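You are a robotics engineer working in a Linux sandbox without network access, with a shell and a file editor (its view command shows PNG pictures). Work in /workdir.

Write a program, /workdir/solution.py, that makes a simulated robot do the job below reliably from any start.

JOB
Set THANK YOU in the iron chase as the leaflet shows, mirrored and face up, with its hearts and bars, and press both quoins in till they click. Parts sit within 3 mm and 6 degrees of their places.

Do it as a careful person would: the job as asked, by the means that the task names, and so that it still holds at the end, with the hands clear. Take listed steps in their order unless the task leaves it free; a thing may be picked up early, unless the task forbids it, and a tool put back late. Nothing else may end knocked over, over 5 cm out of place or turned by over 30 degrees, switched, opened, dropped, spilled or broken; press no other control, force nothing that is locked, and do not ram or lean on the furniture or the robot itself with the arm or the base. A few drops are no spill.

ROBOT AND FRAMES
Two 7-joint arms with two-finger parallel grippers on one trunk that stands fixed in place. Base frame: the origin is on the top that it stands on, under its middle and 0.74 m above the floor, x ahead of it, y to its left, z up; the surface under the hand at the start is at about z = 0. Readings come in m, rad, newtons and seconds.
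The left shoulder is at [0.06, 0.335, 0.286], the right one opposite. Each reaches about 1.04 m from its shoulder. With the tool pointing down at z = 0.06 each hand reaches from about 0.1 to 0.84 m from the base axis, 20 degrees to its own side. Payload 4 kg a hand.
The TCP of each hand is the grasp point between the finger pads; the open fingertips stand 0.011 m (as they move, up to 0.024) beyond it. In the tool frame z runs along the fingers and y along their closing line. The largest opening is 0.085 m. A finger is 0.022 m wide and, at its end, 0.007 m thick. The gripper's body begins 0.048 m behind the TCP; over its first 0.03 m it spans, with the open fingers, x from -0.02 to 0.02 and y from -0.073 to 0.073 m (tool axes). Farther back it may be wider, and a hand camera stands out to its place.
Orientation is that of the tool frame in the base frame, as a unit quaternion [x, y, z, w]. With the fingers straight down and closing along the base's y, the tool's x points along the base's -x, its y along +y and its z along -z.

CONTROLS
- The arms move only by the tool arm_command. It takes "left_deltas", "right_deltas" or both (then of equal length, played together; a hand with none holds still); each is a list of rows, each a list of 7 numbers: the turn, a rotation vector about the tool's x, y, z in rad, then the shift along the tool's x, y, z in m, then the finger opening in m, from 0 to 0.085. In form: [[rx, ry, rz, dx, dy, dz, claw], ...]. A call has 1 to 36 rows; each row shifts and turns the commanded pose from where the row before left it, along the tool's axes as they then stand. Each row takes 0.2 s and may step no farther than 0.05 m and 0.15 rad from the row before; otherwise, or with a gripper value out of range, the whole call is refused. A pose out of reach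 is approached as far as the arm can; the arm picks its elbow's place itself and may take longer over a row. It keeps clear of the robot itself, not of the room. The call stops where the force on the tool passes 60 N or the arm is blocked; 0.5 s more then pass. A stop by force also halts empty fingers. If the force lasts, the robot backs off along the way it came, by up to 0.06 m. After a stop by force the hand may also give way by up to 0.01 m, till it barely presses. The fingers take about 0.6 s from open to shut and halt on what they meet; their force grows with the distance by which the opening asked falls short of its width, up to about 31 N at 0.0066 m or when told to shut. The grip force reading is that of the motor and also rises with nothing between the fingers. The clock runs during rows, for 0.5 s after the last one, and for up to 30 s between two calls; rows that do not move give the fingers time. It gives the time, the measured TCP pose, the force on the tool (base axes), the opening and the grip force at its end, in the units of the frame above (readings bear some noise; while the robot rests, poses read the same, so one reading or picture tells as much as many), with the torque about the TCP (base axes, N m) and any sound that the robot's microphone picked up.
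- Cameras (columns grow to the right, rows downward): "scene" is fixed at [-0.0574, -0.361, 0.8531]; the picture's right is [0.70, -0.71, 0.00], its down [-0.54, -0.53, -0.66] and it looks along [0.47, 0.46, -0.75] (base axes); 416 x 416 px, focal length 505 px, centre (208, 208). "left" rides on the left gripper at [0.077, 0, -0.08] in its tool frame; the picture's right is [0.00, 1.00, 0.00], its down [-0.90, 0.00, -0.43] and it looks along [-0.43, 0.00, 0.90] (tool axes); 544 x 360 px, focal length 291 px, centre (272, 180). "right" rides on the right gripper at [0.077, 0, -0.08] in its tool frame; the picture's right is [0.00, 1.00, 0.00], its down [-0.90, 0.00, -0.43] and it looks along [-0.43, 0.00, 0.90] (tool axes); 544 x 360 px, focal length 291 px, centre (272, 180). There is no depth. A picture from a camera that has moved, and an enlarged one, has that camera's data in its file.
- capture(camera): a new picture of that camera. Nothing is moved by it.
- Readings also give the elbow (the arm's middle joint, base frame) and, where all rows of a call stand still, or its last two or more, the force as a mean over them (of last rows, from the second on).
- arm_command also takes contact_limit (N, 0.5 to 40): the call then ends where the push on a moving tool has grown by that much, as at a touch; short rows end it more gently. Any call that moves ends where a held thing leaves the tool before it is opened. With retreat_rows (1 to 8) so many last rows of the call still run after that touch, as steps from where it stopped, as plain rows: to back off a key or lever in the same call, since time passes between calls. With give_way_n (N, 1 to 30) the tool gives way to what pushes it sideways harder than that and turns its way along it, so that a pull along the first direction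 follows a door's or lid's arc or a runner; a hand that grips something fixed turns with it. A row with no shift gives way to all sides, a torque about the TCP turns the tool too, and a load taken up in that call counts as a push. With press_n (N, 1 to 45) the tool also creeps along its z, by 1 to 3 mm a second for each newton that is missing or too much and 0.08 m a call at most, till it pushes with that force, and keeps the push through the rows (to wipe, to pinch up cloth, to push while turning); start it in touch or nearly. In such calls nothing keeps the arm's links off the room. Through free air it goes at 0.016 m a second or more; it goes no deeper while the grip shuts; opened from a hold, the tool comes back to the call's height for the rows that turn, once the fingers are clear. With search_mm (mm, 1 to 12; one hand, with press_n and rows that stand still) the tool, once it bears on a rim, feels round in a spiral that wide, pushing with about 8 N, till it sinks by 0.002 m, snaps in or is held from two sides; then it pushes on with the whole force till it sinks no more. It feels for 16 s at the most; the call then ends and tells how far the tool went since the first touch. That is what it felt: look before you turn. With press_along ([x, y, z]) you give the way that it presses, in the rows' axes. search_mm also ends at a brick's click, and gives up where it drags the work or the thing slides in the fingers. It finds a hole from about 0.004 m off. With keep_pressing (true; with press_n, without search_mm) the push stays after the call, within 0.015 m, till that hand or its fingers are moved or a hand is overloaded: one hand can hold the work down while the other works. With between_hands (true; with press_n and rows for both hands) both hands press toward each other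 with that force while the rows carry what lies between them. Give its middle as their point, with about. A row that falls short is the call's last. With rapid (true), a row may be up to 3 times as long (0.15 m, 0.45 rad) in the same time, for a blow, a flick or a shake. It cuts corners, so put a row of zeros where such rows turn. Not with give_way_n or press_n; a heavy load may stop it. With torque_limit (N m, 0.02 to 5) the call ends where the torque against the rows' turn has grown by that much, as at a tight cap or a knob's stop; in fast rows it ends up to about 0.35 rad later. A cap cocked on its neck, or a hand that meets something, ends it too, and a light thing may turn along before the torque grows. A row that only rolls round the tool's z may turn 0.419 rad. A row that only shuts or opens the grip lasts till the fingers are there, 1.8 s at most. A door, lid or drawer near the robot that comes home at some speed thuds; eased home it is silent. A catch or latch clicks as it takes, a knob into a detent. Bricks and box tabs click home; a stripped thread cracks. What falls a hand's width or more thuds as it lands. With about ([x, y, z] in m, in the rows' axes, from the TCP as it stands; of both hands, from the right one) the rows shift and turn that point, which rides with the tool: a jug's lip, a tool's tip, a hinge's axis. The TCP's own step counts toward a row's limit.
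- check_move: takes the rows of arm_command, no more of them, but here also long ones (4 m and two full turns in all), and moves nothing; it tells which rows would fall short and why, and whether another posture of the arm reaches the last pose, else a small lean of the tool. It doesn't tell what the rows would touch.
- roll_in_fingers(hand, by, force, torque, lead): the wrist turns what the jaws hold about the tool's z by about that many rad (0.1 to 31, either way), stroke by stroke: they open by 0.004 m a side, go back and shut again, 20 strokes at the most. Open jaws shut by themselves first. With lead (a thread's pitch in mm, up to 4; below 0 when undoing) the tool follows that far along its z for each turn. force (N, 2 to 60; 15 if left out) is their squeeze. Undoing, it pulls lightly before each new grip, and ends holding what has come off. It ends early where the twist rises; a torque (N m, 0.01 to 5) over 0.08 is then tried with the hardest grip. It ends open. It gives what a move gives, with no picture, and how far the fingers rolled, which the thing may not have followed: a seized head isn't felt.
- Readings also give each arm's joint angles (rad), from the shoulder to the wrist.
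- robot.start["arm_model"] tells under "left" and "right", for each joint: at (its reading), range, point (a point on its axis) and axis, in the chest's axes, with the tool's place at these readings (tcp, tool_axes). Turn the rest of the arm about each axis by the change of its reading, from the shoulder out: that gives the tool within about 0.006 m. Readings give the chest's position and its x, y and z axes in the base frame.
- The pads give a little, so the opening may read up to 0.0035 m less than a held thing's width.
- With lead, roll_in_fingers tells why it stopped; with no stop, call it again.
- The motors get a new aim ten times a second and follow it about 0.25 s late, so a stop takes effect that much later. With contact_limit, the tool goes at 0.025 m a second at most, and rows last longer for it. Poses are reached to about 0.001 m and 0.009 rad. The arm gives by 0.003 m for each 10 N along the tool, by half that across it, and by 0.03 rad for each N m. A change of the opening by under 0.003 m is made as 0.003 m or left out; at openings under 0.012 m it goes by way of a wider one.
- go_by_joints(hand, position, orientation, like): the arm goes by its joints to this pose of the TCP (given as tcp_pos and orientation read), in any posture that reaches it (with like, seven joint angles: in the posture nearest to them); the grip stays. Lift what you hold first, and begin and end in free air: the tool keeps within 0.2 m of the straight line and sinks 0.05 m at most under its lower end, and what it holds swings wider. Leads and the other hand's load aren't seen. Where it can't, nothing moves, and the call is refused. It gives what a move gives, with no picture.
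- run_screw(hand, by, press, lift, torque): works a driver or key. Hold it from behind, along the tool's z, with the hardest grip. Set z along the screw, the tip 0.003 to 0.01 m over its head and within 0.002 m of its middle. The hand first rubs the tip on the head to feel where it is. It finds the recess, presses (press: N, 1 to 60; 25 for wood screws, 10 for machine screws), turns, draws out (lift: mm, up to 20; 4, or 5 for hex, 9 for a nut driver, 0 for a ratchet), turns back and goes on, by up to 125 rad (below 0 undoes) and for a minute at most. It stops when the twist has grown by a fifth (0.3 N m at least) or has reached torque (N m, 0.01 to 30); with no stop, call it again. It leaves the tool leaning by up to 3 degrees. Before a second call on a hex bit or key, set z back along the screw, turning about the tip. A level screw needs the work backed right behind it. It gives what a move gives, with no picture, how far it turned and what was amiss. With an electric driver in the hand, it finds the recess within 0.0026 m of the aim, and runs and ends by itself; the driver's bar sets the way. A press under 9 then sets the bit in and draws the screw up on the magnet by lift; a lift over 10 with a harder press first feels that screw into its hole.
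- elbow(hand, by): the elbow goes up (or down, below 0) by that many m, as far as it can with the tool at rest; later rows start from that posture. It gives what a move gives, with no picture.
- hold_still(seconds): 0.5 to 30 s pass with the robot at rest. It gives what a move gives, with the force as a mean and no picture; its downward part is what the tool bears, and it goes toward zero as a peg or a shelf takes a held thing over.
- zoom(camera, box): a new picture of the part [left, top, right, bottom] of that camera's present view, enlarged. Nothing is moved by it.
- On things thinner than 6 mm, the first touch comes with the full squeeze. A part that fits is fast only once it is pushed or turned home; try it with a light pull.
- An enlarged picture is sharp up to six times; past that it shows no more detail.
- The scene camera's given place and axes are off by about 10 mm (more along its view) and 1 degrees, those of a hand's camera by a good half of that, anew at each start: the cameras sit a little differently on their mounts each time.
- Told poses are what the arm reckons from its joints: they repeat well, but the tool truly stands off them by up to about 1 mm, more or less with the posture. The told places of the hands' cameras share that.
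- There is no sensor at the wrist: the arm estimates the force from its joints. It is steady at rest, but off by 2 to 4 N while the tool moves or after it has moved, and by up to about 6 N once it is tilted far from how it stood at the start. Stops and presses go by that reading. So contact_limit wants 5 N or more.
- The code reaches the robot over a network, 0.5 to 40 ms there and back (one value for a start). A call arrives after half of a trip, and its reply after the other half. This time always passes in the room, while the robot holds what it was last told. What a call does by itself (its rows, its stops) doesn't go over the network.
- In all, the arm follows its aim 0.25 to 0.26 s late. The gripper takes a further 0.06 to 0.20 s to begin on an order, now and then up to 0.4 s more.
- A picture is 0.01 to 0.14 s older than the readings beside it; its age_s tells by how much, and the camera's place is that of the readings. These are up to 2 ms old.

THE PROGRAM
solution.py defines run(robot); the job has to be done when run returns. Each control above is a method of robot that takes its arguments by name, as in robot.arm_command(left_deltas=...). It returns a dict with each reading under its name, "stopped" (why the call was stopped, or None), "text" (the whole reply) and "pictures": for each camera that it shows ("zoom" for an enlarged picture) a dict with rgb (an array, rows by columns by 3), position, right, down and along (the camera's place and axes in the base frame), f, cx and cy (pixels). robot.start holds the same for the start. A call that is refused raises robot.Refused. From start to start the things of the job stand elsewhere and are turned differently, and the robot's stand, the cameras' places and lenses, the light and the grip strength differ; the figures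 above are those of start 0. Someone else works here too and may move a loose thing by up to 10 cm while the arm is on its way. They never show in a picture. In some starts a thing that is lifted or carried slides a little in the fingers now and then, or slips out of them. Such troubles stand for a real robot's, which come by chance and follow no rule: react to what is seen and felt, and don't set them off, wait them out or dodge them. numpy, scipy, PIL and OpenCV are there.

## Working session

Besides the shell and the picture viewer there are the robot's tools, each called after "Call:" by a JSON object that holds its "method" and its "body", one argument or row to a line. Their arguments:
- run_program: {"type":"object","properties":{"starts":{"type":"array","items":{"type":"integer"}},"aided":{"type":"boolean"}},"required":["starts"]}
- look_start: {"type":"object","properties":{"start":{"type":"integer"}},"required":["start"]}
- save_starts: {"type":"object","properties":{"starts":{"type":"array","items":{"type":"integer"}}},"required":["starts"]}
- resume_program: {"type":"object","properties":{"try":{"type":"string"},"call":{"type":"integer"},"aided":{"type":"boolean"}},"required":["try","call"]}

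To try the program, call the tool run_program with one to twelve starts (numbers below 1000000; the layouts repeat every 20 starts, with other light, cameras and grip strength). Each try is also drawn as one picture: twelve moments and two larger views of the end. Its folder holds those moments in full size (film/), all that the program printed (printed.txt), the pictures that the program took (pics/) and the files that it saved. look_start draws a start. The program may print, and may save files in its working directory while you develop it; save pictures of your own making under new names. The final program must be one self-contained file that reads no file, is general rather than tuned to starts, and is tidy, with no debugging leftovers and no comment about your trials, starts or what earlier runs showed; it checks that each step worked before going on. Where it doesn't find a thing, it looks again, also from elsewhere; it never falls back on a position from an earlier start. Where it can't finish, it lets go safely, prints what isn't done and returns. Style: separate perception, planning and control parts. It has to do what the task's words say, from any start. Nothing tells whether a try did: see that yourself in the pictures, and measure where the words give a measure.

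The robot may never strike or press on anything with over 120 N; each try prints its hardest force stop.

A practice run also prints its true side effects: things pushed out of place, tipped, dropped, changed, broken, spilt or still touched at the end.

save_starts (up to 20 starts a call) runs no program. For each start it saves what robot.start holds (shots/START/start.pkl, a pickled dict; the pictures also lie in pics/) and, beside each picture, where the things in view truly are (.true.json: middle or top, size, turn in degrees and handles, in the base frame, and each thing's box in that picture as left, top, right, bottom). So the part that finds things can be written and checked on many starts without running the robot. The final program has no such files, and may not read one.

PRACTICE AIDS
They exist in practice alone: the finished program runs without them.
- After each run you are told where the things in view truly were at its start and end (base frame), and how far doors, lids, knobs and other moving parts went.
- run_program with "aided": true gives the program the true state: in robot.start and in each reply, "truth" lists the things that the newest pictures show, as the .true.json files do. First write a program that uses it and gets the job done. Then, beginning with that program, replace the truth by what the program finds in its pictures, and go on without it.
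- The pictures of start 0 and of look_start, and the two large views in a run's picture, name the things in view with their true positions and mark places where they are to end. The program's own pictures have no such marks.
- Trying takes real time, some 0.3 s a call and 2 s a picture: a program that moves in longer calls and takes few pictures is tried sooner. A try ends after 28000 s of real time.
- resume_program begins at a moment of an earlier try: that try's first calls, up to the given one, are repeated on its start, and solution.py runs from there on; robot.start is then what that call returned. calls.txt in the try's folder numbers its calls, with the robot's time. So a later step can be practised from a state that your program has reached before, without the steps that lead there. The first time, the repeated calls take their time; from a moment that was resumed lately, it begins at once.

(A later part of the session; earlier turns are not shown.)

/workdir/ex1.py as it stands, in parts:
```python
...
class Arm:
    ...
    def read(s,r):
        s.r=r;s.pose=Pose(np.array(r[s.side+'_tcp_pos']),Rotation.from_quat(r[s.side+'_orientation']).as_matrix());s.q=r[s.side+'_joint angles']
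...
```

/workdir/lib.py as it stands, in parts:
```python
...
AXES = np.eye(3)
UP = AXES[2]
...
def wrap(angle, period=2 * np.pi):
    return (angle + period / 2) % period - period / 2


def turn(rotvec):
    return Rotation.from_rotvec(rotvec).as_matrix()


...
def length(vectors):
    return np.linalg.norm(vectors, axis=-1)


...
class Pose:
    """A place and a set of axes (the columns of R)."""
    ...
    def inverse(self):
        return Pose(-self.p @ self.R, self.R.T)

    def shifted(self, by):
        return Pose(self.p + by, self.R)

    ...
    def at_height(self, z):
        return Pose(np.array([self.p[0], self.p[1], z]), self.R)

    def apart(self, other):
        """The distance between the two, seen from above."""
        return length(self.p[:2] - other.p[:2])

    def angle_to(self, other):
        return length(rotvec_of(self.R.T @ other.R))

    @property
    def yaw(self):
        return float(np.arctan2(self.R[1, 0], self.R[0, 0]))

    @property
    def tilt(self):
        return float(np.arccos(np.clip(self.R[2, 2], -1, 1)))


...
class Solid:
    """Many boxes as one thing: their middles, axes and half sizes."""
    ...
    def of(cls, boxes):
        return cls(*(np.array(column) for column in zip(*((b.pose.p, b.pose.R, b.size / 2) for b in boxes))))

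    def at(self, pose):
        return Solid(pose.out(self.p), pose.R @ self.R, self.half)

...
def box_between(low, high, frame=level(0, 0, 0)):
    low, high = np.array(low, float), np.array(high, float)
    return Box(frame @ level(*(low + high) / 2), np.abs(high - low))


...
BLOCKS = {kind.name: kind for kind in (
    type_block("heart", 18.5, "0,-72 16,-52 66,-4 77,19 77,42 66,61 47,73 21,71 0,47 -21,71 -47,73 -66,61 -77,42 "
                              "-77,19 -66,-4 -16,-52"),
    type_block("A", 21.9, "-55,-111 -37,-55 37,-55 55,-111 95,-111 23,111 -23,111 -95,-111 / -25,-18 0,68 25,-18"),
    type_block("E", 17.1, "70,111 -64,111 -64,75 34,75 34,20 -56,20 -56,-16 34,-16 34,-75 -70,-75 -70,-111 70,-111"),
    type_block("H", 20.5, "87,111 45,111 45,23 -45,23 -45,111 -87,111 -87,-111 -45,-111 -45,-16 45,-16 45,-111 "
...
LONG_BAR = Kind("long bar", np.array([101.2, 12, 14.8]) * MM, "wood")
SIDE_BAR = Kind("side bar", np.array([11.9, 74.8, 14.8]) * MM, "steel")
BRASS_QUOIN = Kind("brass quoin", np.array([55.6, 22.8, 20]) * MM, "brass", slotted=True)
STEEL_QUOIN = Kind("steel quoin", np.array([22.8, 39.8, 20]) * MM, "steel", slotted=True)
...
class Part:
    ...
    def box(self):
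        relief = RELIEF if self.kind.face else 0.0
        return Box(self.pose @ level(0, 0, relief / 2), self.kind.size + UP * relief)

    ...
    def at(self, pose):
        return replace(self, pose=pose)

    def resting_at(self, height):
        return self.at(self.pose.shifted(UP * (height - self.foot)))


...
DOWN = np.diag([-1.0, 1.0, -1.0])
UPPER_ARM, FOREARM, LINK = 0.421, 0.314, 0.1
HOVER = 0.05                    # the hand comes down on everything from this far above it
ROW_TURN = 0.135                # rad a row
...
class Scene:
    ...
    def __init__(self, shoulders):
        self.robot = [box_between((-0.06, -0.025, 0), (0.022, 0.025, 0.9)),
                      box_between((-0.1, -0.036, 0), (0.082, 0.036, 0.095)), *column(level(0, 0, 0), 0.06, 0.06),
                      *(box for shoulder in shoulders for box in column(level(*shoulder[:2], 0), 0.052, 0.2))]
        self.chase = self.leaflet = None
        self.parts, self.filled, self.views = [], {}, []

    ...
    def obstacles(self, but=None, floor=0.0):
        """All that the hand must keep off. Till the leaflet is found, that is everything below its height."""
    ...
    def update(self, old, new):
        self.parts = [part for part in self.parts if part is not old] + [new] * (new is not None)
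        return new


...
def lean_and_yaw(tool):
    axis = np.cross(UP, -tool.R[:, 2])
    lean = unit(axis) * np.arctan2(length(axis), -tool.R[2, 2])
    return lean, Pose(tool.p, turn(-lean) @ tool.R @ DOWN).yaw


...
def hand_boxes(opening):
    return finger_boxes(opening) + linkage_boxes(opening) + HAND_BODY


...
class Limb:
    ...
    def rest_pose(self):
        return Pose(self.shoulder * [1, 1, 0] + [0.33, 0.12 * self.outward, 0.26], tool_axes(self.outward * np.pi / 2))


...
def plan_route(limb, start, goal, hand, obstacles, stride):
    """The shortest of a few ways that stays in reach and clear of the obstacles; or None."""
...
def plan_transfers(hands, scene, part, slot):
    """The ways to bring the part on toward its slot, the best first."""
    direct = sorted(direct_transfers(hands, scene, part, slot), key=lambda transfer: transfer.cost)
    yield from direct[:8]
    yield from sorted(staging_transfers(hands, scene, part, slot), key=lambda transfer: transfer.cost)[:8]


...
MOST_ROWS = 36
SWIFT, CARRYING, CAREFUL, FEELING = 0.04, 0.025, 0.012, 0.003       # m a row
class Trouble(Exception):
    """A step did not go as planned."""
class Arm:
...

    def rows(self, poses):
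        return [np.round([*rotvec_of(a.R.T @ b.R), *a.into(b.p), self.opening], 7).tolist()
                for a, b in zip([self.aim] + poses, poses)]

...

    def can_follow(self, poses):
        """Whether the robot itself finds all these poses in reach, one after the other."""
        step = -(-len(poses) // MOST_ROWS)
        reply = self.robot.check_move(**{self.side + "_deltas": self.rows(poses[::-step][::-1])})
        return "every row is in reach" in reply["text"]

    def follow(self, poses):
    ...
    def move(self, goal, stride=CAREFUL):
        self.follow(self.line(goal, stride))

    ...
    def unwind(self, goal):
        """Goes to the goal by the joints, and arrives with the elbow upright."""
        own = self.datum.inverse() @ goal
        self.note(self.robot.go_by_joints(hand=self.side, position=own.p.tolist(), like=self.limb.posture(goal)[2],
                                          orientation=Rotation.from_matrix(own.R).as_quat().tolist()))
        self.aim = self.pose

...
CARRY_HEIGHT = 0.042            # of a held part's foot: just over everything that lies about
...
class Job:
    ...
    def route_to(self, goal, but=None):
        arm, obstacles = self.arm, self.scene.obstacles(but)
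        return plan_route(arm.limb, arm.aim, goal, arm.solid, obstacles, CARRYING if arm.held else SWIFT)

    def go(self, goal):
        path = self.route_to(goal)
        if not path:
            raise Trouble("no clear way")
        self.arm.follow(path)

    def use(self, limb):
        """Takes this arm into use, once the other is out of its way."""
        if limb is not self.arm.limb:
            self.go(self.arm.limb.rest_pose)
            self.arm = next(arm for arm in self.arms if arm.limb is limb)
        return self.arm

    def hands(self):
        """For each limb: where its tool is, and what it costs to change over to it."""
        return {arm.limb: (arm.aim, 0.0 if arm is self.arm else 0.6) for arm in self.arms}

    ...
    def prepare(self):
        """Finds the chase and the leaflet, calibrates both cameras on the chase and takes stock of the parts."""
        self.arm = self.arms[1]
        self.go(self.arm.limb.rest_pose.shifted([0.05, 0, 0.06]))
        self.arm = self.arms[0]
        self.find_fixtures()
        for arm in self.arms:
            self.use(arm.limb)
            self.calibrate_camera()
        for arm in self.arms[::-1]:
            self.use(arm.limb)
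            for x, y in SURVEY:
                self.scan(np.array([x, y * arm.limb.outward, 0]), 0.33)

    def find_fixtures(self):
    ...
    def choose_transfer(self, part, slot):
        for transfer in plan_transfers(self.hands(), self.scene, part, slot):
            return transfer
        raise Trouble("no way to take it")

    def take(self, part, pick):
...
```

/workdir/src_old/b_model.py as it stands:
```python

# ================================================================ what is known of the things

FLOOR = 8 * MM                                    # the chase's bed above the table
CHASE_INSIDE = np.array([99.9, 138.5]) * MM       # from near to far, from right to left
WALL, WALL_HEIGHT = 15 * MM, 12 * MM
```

```bash
cd /workdir && python3 - <<'E'
s=open('src/e_plan.py').read()
s=s.replace('''        self.robot = [box_between((-0.06, -0.025, 0), (0.022, 0.025, 0.9)),
''','''        self.robot = [box_between((-0.022, -0.022, 0), (0.022, 0.022, 0.9), Pose(AXES[0] * 0.008, turn([0, -0.15, 0]))),
''')
s=s.replace("0.421, 0.314, 0.1\n","0.421, 0.314, 0.09\n")
s=s.replace("[0.33, 0.12 * self.outward, 0.26]","[0.37, 0.1 * self.outward, 0.33]")
open('src/e_plan.py','w').write(s)
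s=open('src/g_job.py').read()
s=s.replace('''        self.arm = self.arms[1]
        self.go(self.arm.limb.rest_pose.shifted([0.05, 0, 0.06]))
        self.arm = self.arms[0]
        self.find_fixtures()
''','''        for arm in sorted(self.arms, key=lambda arm: -arm.limb.outward * arm.pose.p[1]):
            arm.move(arm.aim.at_height(max(arm.aim.p[2], arm.limb.rest_pose.p[2])), SWIFT)
            arm.unwind(arm.limb.rest_pose)
        self.find_fixtures()
''')
s=s.replace('''            self.go(self.arm.limb.rest_pose)
            self.arm = next(arm for arm in self.arms if arm.limb is limb)
        return self.arm
''','''            self.rest()
            self.arm = next(arm for arm in self.arms if arm.limb is limb)
        return self.arm

    def rest(self):
        arm = self.arm
        self.go(arm.limb.rest_pose)
        if arm.wound_up:
            arm.unwind(arm.limb.rest_pose)
''')
s=s.replace('''        for transfer in plan_transfers(self.hands(), self.scene, part, slot):
            return transfer
        raise Trouble("no way to take it")
''','''        """The best transfer for which there is a way, and which the robot itself finds in reach."""
        for plan in plan_transfers(self.hands(), self.scene, part, slot):
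            arm, tool = self.use(plan.pick.limb), plan.pick.tool
            held = part.at(tool.inverse() @ part.pose)
            lifted, over = (part.at(pose).resting_at(CARRY_HEIGHT).pose @ held.pose.inverse()
                            for pose in (part.pose, plan.target))
            approach = self.route_to(tool.shifted(UP * HOVER))
            loaded = Solid.of([*hand_boxes(round(plan.pick.width, 3)), held.box])
            carry = approach and plan_route(arm.limb, lifted, over, loaded, self.scene.obstacles(part), SWIFT)
            if carry and arm.can_follow(approach, [tool, lifted], carry, [plan.target @ held.pose.inverse()]):
                return plan
        raise Trouble("no way to take it")
''')
s=s.replace("        self.go(self.arm.limb.rest_pose)\n\n\ndef run","        self.rest()\n\n\ndef run")
open('src/g_job.py','w').write(s)
s=open('src/f_control.py').read()
s=s.replace('''    def can_follow(self, poses):
        """Whether the robot itself finds all these poses in reach, one after the other."""
        step = -(-len(poses) // MOST_ROWS)
        reply = self.robot.check_move(**{self.side + "_deltas": self.rows(poses[::-step][::-1])})
        return "every row is in reach" in reply["text"]
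''','''    def can_follow(self, *paths):
        """Whether the robot itself finds these lists of poses in reach, one after the other."""
        poses = [pose for path in paths for pose in path[::-(len(path) // 15 + 1)][::-1]]
        try:
            return "every row is in reach" in self.robot.check_move(**{self.side + "_deltas": self.rows(poses)})["text"]
        except self.robot.Refused:
            return False
''')
s=s.replace('''    def rows(self, poses):''','''    @property
    def wound_up(self):
        """Whether the elbow has strayed so far from upright that the arm would soon meet its joints' ends."""
        return self.joints[1] < 0.05 or abs(self.joints[2]) > 1.4

    def rows(self, poses):''')
open('src/f_control.py','w').write(s)
E
cat > dev.py <<'E'


# ---------------- development logging (not part of the final program)
import pickle as _pk, time as _tm, traceback as _tb
np.set_printoptions(precision=1,suppress=True,linewidth=200)
_NAMES={'heart block':BLOCKS['heart'],'long bar':LONG_BAR,'side bar':SIDE_BAR,'long brass quoin':BRASS_QUOIN,'short steel quoin':STEEL_QUOIN}
_NAMES.update({f'letter {k.lower()} block':v for k,v in BLOCKS.items()})
class _D: n=0;t=0;truth=[];log=[];job=None;depth=0
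class _Robot:
    def __init__(s,r): s.r=r;s.start=r.start;s.Refused=r.Refused
    def __getattr__(s,k):
        def f(**a):
            r=getattr(s.r,k)(**a);_D.n+=1;_D.t=r.get('time',_D.t)
            if k in('capture','zoom'): _D.truth=r.get('truth') or [];_D.pic=f"{_D.n:03d}_{'zoom' if k=='zoom' else a['camera']}"
            if r.get('stopped') and 'changed by as much' not in r['stopped']: _p('STOP',r['stopped'][:90])
            if r.get('heard'): _p('HEARD',r['heard'])
            if k=='check_move' and 'every row is' not in r['text']: _p('CHECK',r['text'][r['text'].find('('):][:70])
            return r
        return f
def _p(*a): print(f'[{_D.n} {_D.t:.0f}s]',*a)
def _pose(p): return (p.p,p.R)
def _ser(x):
    if isinstance(x,Part): return ('Part',x.kind.name,_pose(x.pose),x.sure)
    if isinstance(x,Pose): return ('Pose',_pose(x))
    if isinstance(x,View): return ('View',getattr(x,'pic',None),_pose(x.told),_pose(x.camera.mount),x.camera.white,_pose(x.tool),x.opening,x.f,x.centre,getattr(x,'truth',[]))
    if isinstance(x,Box): return ('Box',_pose(x.pose),x.size)
    if isinstance(x,Kind): return ('Kind',x.name)
    if isinstance(x,(list,tuple)): return [_ser(a) for a in x]
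    return x
def _err(part,truth=None):
    T=[t for t in (truth or _D.truth) if t['name'] in _NAMES]
    if not T: return ''
    t=min(T,key=lambda t:length(np.array(t['centre'])-part.pose.p));k=_NAMES[t['name']]
    e=(part.box.pose.p-t['centre'])*1e3
    if length(e)>20: return 'NOTHING THERE'
    dy=np.degrees(wrap(part.pose.yaw-np.radians(t['yaw']+(90 if k is SIDE_BAR else 0)),np.pi if k.symmetric else 2*np.pi))
    return ('' if k is part.kind else 'TRULY '+k.name+' ')+f"err {e} {dy:.1f} tilt {t['tilt']}"
def _d(part): return f'{part.kind.name} {part.sure:.2f} {(part.pose.p*1e3).round()}' if part else 'None'
def _hook(name,after=None):
    old=globals()[name]
    def f(*a,**k):
        _D.depth+=1
        try: r=old(*a,**k)
        finally: _D.depth-=1
        if not _D.depth:
            _D.log.append((name,_ser(a),_ser(r)))
            if after: after(a,r)
        return r
    globals()[name]=f
def _method(cls,name,after):
    old=getattr(cls,name)
    def f(s,*a,**k):
        r=old(s,*a,**k);after(s,a,r);return r
    setattr(cls,name,f)
def _tag(s,a,v): v.pic=getattr(_D,'pic','000_'+s.side);v.truth=_D.truth
_method(Arm,'view_of',_tag)
_hook('guess_parts');_hook('examine')
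_hook('locate',lambda a,r:_p('  locate',_d(r),_err(r)))
_hook('see_held',lambda a,r:_p('  held',f'{r.sure:.2f}','moved',(r.pose.p-a[0].pose.p)@a[1].tool.R*1e3,f'{np.degrees(r.pose.angle_to(a[0].pose)):.1f}',_err(r)))
_hook('see_in_chase',lambda a,r:_p('  chase',' '.join(f'{p.sure:.2f}' for p in r),'moved',' '.join(f'{length(p.pose.p-q.pose.p)*1e3:.1f}' for p,q in zip(r,a[0])),_err(r[-1])))
_hook('calibrate',lambda a,r:_p('calibrate',len(a[1]),r and (r.p*1e3,round(np.degrees(r.yaw),2)),a[0].mount.p*1e3))
for _n in ('see_fallen','guess_fallen'):
    if _n in globals(): _hook(_n,lambda a,r,n=_n:_p('  '+n,[(_d(p),round(np.degrees(p.pose.tilt)),_err(p)) for p in (r if isinstance(r,list) else [r]) if p]))
def _inv(s,a,r):
    _p('stock',len(s.scene.parts),'; '.join(f'{p.kind.name} {p.sure:.2f}'+('' if p.sure>0.8 else f' {(p.pose.p*1e3).round()}') for p in sorted(s.scene.parts,key=lambda p:p.kind.name)))
_method(Job,'prepare',_inv)
_method(Job,'choose_transfer',lambda s,a,r:_p('  plan',r.pick.limb.side,'final' if r.final else f'STAGE {r.target.p*1e3}',f'c{r.cost:.1f} lean {np.degrees(length(lean_and_yaw(r.pick.tool)[0])):.0f}','q',np.array(s.arm.joints)))
_method(Job,'fill',lambda s,a,r:_p('FILLED',a[0].kind.name))
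_method(Arm,'feel',lambda s,a,r:_p(f'    feel {r*1e3:.1f}','stop' if s.stopped else ''))
_method(Arm,'unwind',lambda s,a,r:_p('unwind',s.side))
_run=run
def run(robot):
    t0=_tm.process_time()
    try: _run(_Robot(robot))
    except Exception: print(_tb.format_exc()[-1500:])
    _pk.dump(_D.log,open('log.pkl','wb'));_p('END cpu %.0f'%(_tm.process_time()-t0))
    print('\n'*60+'.')
E
cat > build.sh <<'E'
#!/bin/bash
# build.sh: development build; build.sh final: the program alone
cd /workdir; cat src/*.py > lib.py
if [ "$1" = final ]; then cp lib.py solution.py; else cat lib.py dev.py > solution.py; fi
python3 -c "import solution"
E
./build.sh
```

```text
(no output)
```

Call:
{"method": "run_program", "body": {
  "starts": [0,5],
  "aided": true
}}

```text
start 0: the program ran to its end; ended at 8 s after 4 calls; force stops 0; side effects: none; picture: runs/016_start0/film.png
truly, at the start (base frame, m): letter k block middle [0.455, 0.075, 0.012], turned -35.0 degrees; letter n block middle [0.318, 0.433, 0.012], turned 124.0 degrees; letter a block middle [0.446, -0.037, 0.012], turned 50.0 degrees; letter h block middle [0.351, 0.126, 0.017], turned 91.0 degrees; letter t block middle [0.47, 0.215, 0.012], turned 147.0 degrees; heart block middle [0.183, 0.274, 0.012], turned -122.0 degrees; letter u block middle [0.454, 0.018, 0.012], turned -24.0 degrees; letter o block middle [0.205, -0.084, 0.012], turned -106.0 degrees; letter y block middle [0.112, 0.167, 0.012], turned 28.0 degrees; heart block middle [0.604, 0.325, 0.012], turned 32.0 degrees; long bar middle [0.413, -0.239, 0.013], turned -89.0 degrees; long bar middle [0.188, 0.004, 0.008], turned 69.0 degrees; long brass quoin middle [0.308, -0.193, 0.015], turned -26.0 degrees; type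 forme leaflet middle [0.586, -0.031, 0.133], turned -89.0 degrees; letter e block middle [0.406, 0.24, 0.017], turned -86.0 degrees; letter r block middle [0.338, 0.267, 0.017], turned -94.0 degrees
truly, at the end (base frame, m): letter k block middle [0.455, 0.075, 0.012], turned -35.0 degrees; letter n block middle [0.318, 0.433, 0.012], turned 124.0 degrees; letter a block middle [0.446, -0.037, 0.012], turned 50.0 degrees; letter h block middle [0.351, 0.126, 0.017], turned 91.0 degrees; letter t block middle [0.47, 0.215, 0.012], turned 147.0 degrees; heart block middle [0.183, 0.274, 0.012], turned -122.0 degrees; letter u block middle [0.454, 0.018, 0.012], turned -24.0 degrees; letter o block middle [0.205, -0.084, 0.012], turned -106.0 degrees; letter y block middle [0.112, 0.167, 0.012], turned 28.0 degrees; heart block middle [0.604, 0.325, 0.012], turned 32.0 degrees; long bar middle [0.413, -0.239, 0.013], turned -89.0 degrees; long bar middle [0.188, 0.004, 0.008], turned 69.0 degrees; side bar middle [0.264, -0.33, 0.013], turned -87.0 degrees; long brass quoin middle [0.308, -0.193, 0.015], turned -26.0 degrees; cross screw middle [0.398, 0.541, 0.014], turned -90.0 degrees; axle nut middle [0.338, 0.541, 0.012], turned -90.0 degrees
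[2 4s] unwind left
[4 8s] unwind right
Not done: the chase or the leaflet was not found.
[4 8s] END cpu 0




























































.

start 5: the program ran to its end; ended at 9 s after 4 calls; force stops 0; side effects: none; picture: runs/016_start5/film.png
truly, at the start (base frame, m): letter k block middle [0.163, 0.187, 0.012], turned -108.0 degrees; letter n block middle [0.349, 0.147, 0.017], turned -5.0 degrees; letter a block middle [0.32, 0.261, 0.017], turned 160.0 degrees; letter h block middle [0.471, 0.149, 0.017], turned -126.0 degrees; letter t block middle [0.239, 0.095, 0.012], turned -52.0 degrees; heart block middle [0.495, -0.103, 0.012], turned 59.0 degrees; letter u block middle [0.637, 0.241, 0.012], turned 55.0 degrees; letter o block middle [0.239, -0.037, 0.012], turned 63.0 degrees; letter y block middle [0.446, 0.451, 0.012], turned -75.0 degrees; heart block middle [0.524, 0.247, 0.012], turned -94.0 degrees; long bar middle [0.198, -0.131, 0.008], turned 157.0 degrees; long bar middle [0.381, -0.34, 0.013], turned 129.0 degrees; side bar middle [0.403, -0.262, 0.013], turned -53.0 degrees; short steel quoin middle [0.297, -0.048, 0.01], turned -169.0 degrees; long brass quoin middle [0.262, 0.026, 0.01], turned 43.0 degrees; letter e block middle [0.456, 0.24, 0.017], turned -86.0 degrees
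truly, at the end (base frame, m): letter k block middle [0.163, 0.187, 0.012], turned -108.0 degrees; letter n block middle [0.349, 0.147, 0.017], turned -5.0 degrees; letter a block middle [0.32, 0.261, 0.017], turned 160.0 degrees; letter h block middle [0.471, 0.149, 0.017], turned -126.0 degrees; letter t block middle [0.239, 0.095, 0.012], turned -52.0 degrees; heart block middle [0.495, -0.103, 0.012], turned 59.0 degrees; letter u block middle [0.637, 0.241, 0.012], turned 55.0 degrees; letter o block middle [0.239, -0.037, 0.012], turned 63.0 degrees; letter y block middle [0.446, 0.451, 0.012], turned -75.0 degrees; heart block middle [0.524, 0.247, 0.012], turned -94.0 degrees; long bar middle [0.198, -0.131, 0.008], turned 157.0 degrees; long bar middle [0.381, -0.34, 0.013], turned 129.0 degrees; side bar middle [0.403, -0.262, 0.013], turned -53.0 degrees; short steel quoin middle [0.297, -0.048, 0.01], turned -169.0 degrees; long brass quoin middle [0.262, 0.026, 0.01], turned 43.0 degrees; cross screw middle [0.448, 0.541, 0.014], turned -90.0 degrees
[2 5s] unwind left
[4 9s] unwind right
Not done: the chase or the leaflet was not found.
[4 9s] END cpu 0




























































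.
```

```bash
cd /workdir; grep -v '^$' runs/016_start0/printed.txt | cut -c1-260 | head -90
```

```text
[2 4s] unwind left
[4 8s] unwind right
Not done: the chase or the leaflet was not found.
[4 8s] END cpu 0
.
```

```bash
cd /workdir && ls && cat build.sh && wc -l src/*.py dev.py && cat src/a_head.py src/b_model.py
```

```text
base.py
build.sh
cal_left.npy
cal_right.npy
cl.py
ctl.py
data.py
dev.py
dims.py
ex1.py
ex2.py
ex3.py
ex4.py
ex5.py
ex6.py
fitcal.py
glyphs.py
grid.py
leaf.py
lib.py
lib_old.py
mont.py
p1.py
p2.py
pics
pr.py
runs
shots
solution.py
src
src_old
start0
t1.py
t2.py
t3.py
truth.py
v
#!/bin/bash
# build.sh: development build; build.sh final: the program alone
cd /workdir; cat src/*.py > lib.py
if [ "$1" = final ]; then cp lib.py solution.py; else cat lib.py dev.py > solution.py; fi
python3 -c "import solution"
  153 src/a_head.py
  147 src/b_model.py
  290 src/c_vision.py
  214 src/d_find.py
  359 src/e_plan.py
  110 src/f_control.py
  350 src/g_job.py
   77 dev.py
 1700 total
"""Sets THANK YOU, mirrored, in the iron chase and locks it with both quoins.

The parts of this file: geometry, what is known of the things, perception, planning, control, the job.
"""
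from dataclasses import dataclass, replace
from functools import cached_property, lru_cache
from itertools import islice, product

import cv2
import numpy as np
from scipy import ndimage
from scipy.optimize import least_squares
from scipy.spatial.transform import Rotation

# ================================================================ geometry

MM = 0.001
AXES = np.eye(3)
UP = AXES[2]
CORNERS = np.array(list(product((-0.5, 0.5), repeat=3)))


def wrap(angle, period=2 * np.pi):
    return (angle + period / 2) % period - period / 2


def turn(rotvec):
    return Rotation.from_rotvec(rotvec).as_matrix()


def rotvec_of(matrix):
    return Rotation.from_matrix(matrix).as_rotvec()


def spin(yaw):
    c, s = np.cos(yaw), np.sin(yaw)
    return np.array([[c, -s, 0.0], [s, c, 0.0], [0.0, 0.0, 1.0]])


def length(vectors):
    return np.linalg.norm(vectors, axis=-1)


def unit(vectors):
    return vectors / np.maximum(length(vectors), 1e-12)[..., None]


@dataclass(frozen=True, eq=False)
class Pose:
    """A place and a set of axes (the columns of R)."""
    p: np.ndarray
    R: np.ndarray

    def out(self, local):
        return np.asarray(local) @ self.R.T + self.p

    def into(self, points):
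        return (np.asarray(points) - self.p) @ self.R

    def __matmul__(self, other):
        return Pose(self.out(other.p), self.R @ other.R)

    def inverse(self):
        return Pose(-self.p @ self.R, self.R.T)

    def shifted(self, by):
        return Pose(self.p + by, self.R)

    def turned(self, by):
        return Pose(self.p, self.R @ by)

    def at_height(self, z):
        return Pose(np.array([self.p[0], self.p[1], z]), self.R)

    def apart(self, other):
        """The distance between the two, seen from above."""
        return length(self.p[:2] - other.p[:2])

    def angle_to(self, other):
        return length(rotvec_of(self.R.T @ other.R))

    @property
    def yaw(self):
        return float(np.arctan2(self.R[1, 0], self.R[0, 0]))

    @property
    def tilt(self):
        return float(np.arccos(np.clip(self.R[2, 2], -1, 1)))


def level(x, y, z, yaw=0.0):
    return Pose(np.array([x, y, z], float), spin(yaw))


@dataclass(frozen=True, eq=False)
class Box:
    pose: Pose
    size: np.ndarray

    @property
    def corners(self):
        return self.pose.out(CORNERS * self.size)

    def grown(self, margin):
        return Box(self.pose, self.size + 2 * margin)

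    def distance(self, points):
        """How far the points lie outside it; below zero inside."""
        beyond = np.abs(self.pose.into(points)) - self.size / 2
        return length(np.maximum(beyond, 0)) + np.minimum(beyond.max(-1), 0)

    def hides(self, eye, points):
        """Whether it stands between the eye and each point."""
        origin = self.pose.into(eye)
        rays = self.pose.into(points) - origin + 1e-9
        ends = np.array([(side * self.size / 2 - origin) / rays for side in (-1, 1)])
        enter, leave = ends.min(0).max(-1), ends.max(0).min(-1)
        return (enter < leave) & (leave > 0) & (enter < 1)


@dataclass(frozen=True, eq=False)
class Solid:
    """Many boxes as one thing: their middles, axes and half sizes."""
    p: np.ndarray
    R: np.ndarray
    half: np.ndarray

    @classmethod
    def of(cls, boxes):
        return cls(*(np.array(column) for column in zip(*((b.pose.p, b.pose.R, b.size / 2) for b in boxes))))

    def at(self, pose):
        return Solid(pose.out(self.p), pose.R @ self.R, self.half)

    def gap(self, other, enough=0.02):
        """How far the two are apart at the least (separating axes); zero or less where they meet."""
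        offsets = other.p - self.p[:, None]
        beyond = np.abs(np.einsum("ijk,jkl->ijl", offsets, other.R)) - other.half
        i, j = np.nonzero(beyond.max(-1) - length(self.half)[:, None] < enough)
        mine, theirs = self.R[i].transpose(0, 2, 1), other.R[j].transpose(0, 2, 1)
        ways = np.hstack([mine, theirs, unit(np.cross(mine[:, :, None], theirs[:, None])).reshape(-1, 9, 3)])
        apart = (np.abs(ways @ offsets[i, j, :, None]) - np.abs(ways @ self.R[i]) @ self.half[i, :, None]
                 - np.abs(ways @ other.R[j]) @ other.half[j, :, None])
        return float(apart.max(1).min(initial=enough))


def box_between(low, high, frame=level(0, 0, 0)):
    low, high = np.array(low, float), np.array(high, float)
    return Box(frame @ level(*(low + high) / 2), np.abs(high - low))


def rectangle(long, wide):
    return np.array([[1, 1], [-1, 1], [-1, -1], [1, -1]]) * [long / 2, wide / 2]


# ================================================================ what is known of the things
#
# The chase and all parts have the axes of the finished forme as the robot faces it: x to the right, y away, z up.

FLOOR, TRAY_FLOOR, TRAY_RIM = 8 * MM, 5 * MM, 10 * MM      # above the table; FLOOR is the chase's bed
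CHASE_INSIDE, CHASE_PLATE = np.array([138.5, 99.9]) * MM, np.array([216, 149]) * MM
WALL, WALL_HEIGHT = 15 * MM, 12 * MM
RELIEF = 2 * MM                                            # of a letter above its block
LEAFLET, LEAFLET_SLOPE = np.array([0.42, 0.297]), np.radians(62)


@dataclass(frozen=True, eq=False)
class Kind:
    name: str
    size: np.ndarray
    material: str
    face: tuple = ()            # outlines of a block's raised letter
    symmetric: bool = True      # the same after half a turn
    slotted: bool = False       # only the side with the slot may be up


def type_block(name, width, face, symmetric=False):
    """The face is given as corners in tenths of a millimetre, with a slash before a hole."""
    outlines = [np.array([xy.split(",") for xy in outline.split()], float) * MM / 10 for outline in face.split("/")]
    return Kind(name, np.array([width, 25.4, 21.3]) * MM, "type", tuple(outlines), symmetric)


BLOCKS = {kind.name: kind for kind in (
    type_block("heart", 18.5, "0,-72 16,-52 66,-4 77,19 77,42 66,61 47,73 21,71 0,47 -21,71 -47,73 -66,61 -77,42 "
                              "-77,19 -66,-4 -16,-52"),
    type_block("A", 21.9, "-55,-111 -37,-55 37,-55 55,-111 95,-111 23,111 -23,111 -95,-111 / -25,-18 0,68 25,-18"),
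    type_block("E", 17.1, "70,111 -64,111 -64,75 34,75 34,20 -56,20 -56,-16 34,-16 34,-75 -70,-75 -70,-111 70,-111"),
    type_block("H", 20.5, "87,111 45,111 45,23 -45,23 -45,111 -87,111 -87,-111 -45,-111 -45,-16 45,-16 45,-111 "
                          "87,-111"),
    type_block("K", 19.6, "-39,-111 24,-7 45,-28 45,-111 83,-111 83,111 45,111 45,17 -34,111 -76,111 -1,18 -83,-111"),
    type_block("N", 21.1, "-38,-111 50,52 50,-111 90,-111 90,111 38,111 -50,-52 -50,111 -90,111 -90,-111", True),
    type_block("O", 22.5, "97,20 87,58 68,88 42,106 0,113 -42,106 -68,88 -87,58 -97,20 -97,-20 -87,-58 -68,-88 "
                          "-42,-106 0,-113 42,-106 68,-88 87,-58 97,-20 / 56,-17 49,-46 33,-67 0,-77 -33,-67 -49,-46 "
                          "-56,-17 -56,17 -49,46 -33,67 0,77 33,67 49,46 56,17", True),
    type_block("R", 19.2, "-39,-111 3,-26 43,-26 43,-111 80,-111 80,111 -25,110 -49,100 -63,84 -72,55 -69,24 -60,1 "
                          "-35,-20 -80,-111 / -34,31 -35,51 -27,69 -8,75 43,75 43,11 -10,11 -25,17"),
    type_block("S", 17.5, "43,-102 62,-84 73,-52 40,-46 30,-67 0,-78 -24,-74 -37,-61 -38,-40 -26,-24 35,-5 51,7 63,26 "
                          "64,59 58,83 40,101 -6,111 -40,103 -56,92 -67,57 -36,51 -21,75 9,78 29,67 31,43 14,29 "
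                          "-33,14 -59,-1 -72,-28 -72,-58 -63,-85 -47,-101 -22,-111 15,-111", True),
    type_block("T", 18.0, "18,-111 18,73 75,73 75,111 -75,111 -75,73 -18,73 -18,-111"),
    type_block("U", 20.1, "0,-111 35,-104 64,-86 85,-46 85,111 44,111 44,-40 31,-66 0,-75 -31,-66 -44,-40 -44,111 "
                          "-85,111 -85,-46 -64,-86 -35,-104"),
    type_block("Y", 21.5, "21,-19 92,111 48,111 0,19 -48,111 -92,111 -21,-19 -21,-111 21,-111"))}
LONG_BAR = Kind("long bar", np.array([101.2, 12, 14.8]) * MM, "wood")
SIDE_BAR = Kind("side bar", np.array([11.9, 74.8, 14.8]) * MM, "steel")
BRASS_QUOIN = Kind("brass quoin", np.array([55.6, 22.8, 20]) * MM, "brass", slotted=True)
STEEL_QUOIN = Kind("steel quoin", np.array([22.8, 39.8, 20]) * MM, "steel", slotted=True)
FURNITURE = (LONG_BAR, SIDE_BAR, BRASS_QUOIN, STEEL_QUOIN)


@dataclass(frozen=True, eq=False)
class Part:
    """A part, the pose of its body's middle, and how surely it was seen there (0 to 1)."""
    kind: Kind
    pose: Pose
    sure: float = 1.0

    @property
    def box(self):
        relief = RELIEF if self.kind.face else 0.0
        return Box(self.pose @ level(0, 0, relief / 2), self.kind.size + UP * relief)

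    @property
    def foot(self):
        return self.box.corners[:, 2].min()

    @property
    def upright(self):
        return self.pose.tilt < 0.12

    def at(self, pose):
        return replace(self, pose=pose)

    def resting_at(self, height):
        return self.at(self.pose.shifted(UP * (height - self.foot)))


@dataclass(frozen=True, eq=False)
class Slot:
    """Where a part belongs in the chase."""
    kind: Kind
    pose: Pose


def lay_out_forme():
    """The slots in the order of the leaflet's steps, packed into the far left corner."""
    slots = []
    left, far = CHASE_INSIDE * [-0.5, 0.5]

    def put(kind, x, y):
        slots.append(Slot(kind, level(x + kind.size[0] / 2, y - kind.size[1] / 2, kind.size[2] / 2)))

    y = far
    for row in (("K", "N", "A", "H", "T"), ("heart", "U", "O", "Y", "heart")):
        for kind, x in zip(map(BLOCKS.get, row), np.cumsum([left] + [BLOCKS[name].size[0] for name in row])):
            put(kind, x, y)
        y -= BLOCKS["K"].size[1]
        put(LONG_BAR, left, y)
        y -= LONG_BAR.size[1]
    x = left + LONG_BAR.size[0]
    put(SIDE_BAR, x, far)
    x += SIDE_BAR.size[0]
    put(BRASS_QUOIN, left + 51.4 * MM - BRASS_QUOIN.size[0] / 2, (y - far + BRASS_QUOIN.size[1]) / 2)
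    put(STEEL_QUOIN, (x - left - STEEL_QUOIN.size[0]) / 2, far - 38 * MM + STEEL_QUOIN.size[1] / 2)
    return slots


FORME = lay_out_forme()

# The hand, in the tool's axes.
OPEN = 0.085
PAD, TIP, FINGER = 22 * MM, 6.4 * MM, 12.2 * MM     # a finger's width; its thickness at the tip and farther up
TIP_LENGTH = 6.5 * MM
WRIST = 0.31                                        # from the TCP back to the wrist's bend
LENS_TILT = np.arcsin(0.43)
LENS = Pose(np.array([0.077, 0.0, -0.08]), turn([0, -LENS_TILT, 0]) @ spin(np.pi / 2))


def tip_reach(opening):
    """How far the fingertips stand beyond the TCP."""
    return float(np.interp(opening, [0.025, 0.04, 0.06, 0.085], [0.024, 0.0225, 0.019, 0.011]))


def finger_boxes(opening):
    tip, inner = tip_reach(opening), opening / 2
    return [box_between((-PAD / 2, side * inner, tip - back), (PAD / 2, side * (inner + thick), tip - front))
            for side in (-1, 1) for thick, front, back in ((TIP, 0, TIP_LENGTH), (FINGER, TIP_LENGTH, 0.04))]


def linkage_boxes(opening):
    inner, wide = opening / 2, 0.052 + opening / 4
    return [box for side in (-1, 1) for box in (
        box_between((-0.014, side * inner, -0.04), (0.014, side * (inner + 0.03), tip_reach(opening) - 0.04)),
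        box_between((-0.02, side * inner, -0.08), (0.02, side * wide, -0.04)))]


HAND_BODY = [box_between((-0.03, -0.04, -0.08), (0.03, 0.04, -0.05)),
             box_between((-0.043, -0.043, -WRIST), (0.043, 0.043, -0.08)),
             box_between((0.043, -0.025, -0.11), (0.097, 0.025, -0.075)),
             box_between((0.043, -0.048, -0.185), (0.09, 0.048, -0.145))]
```

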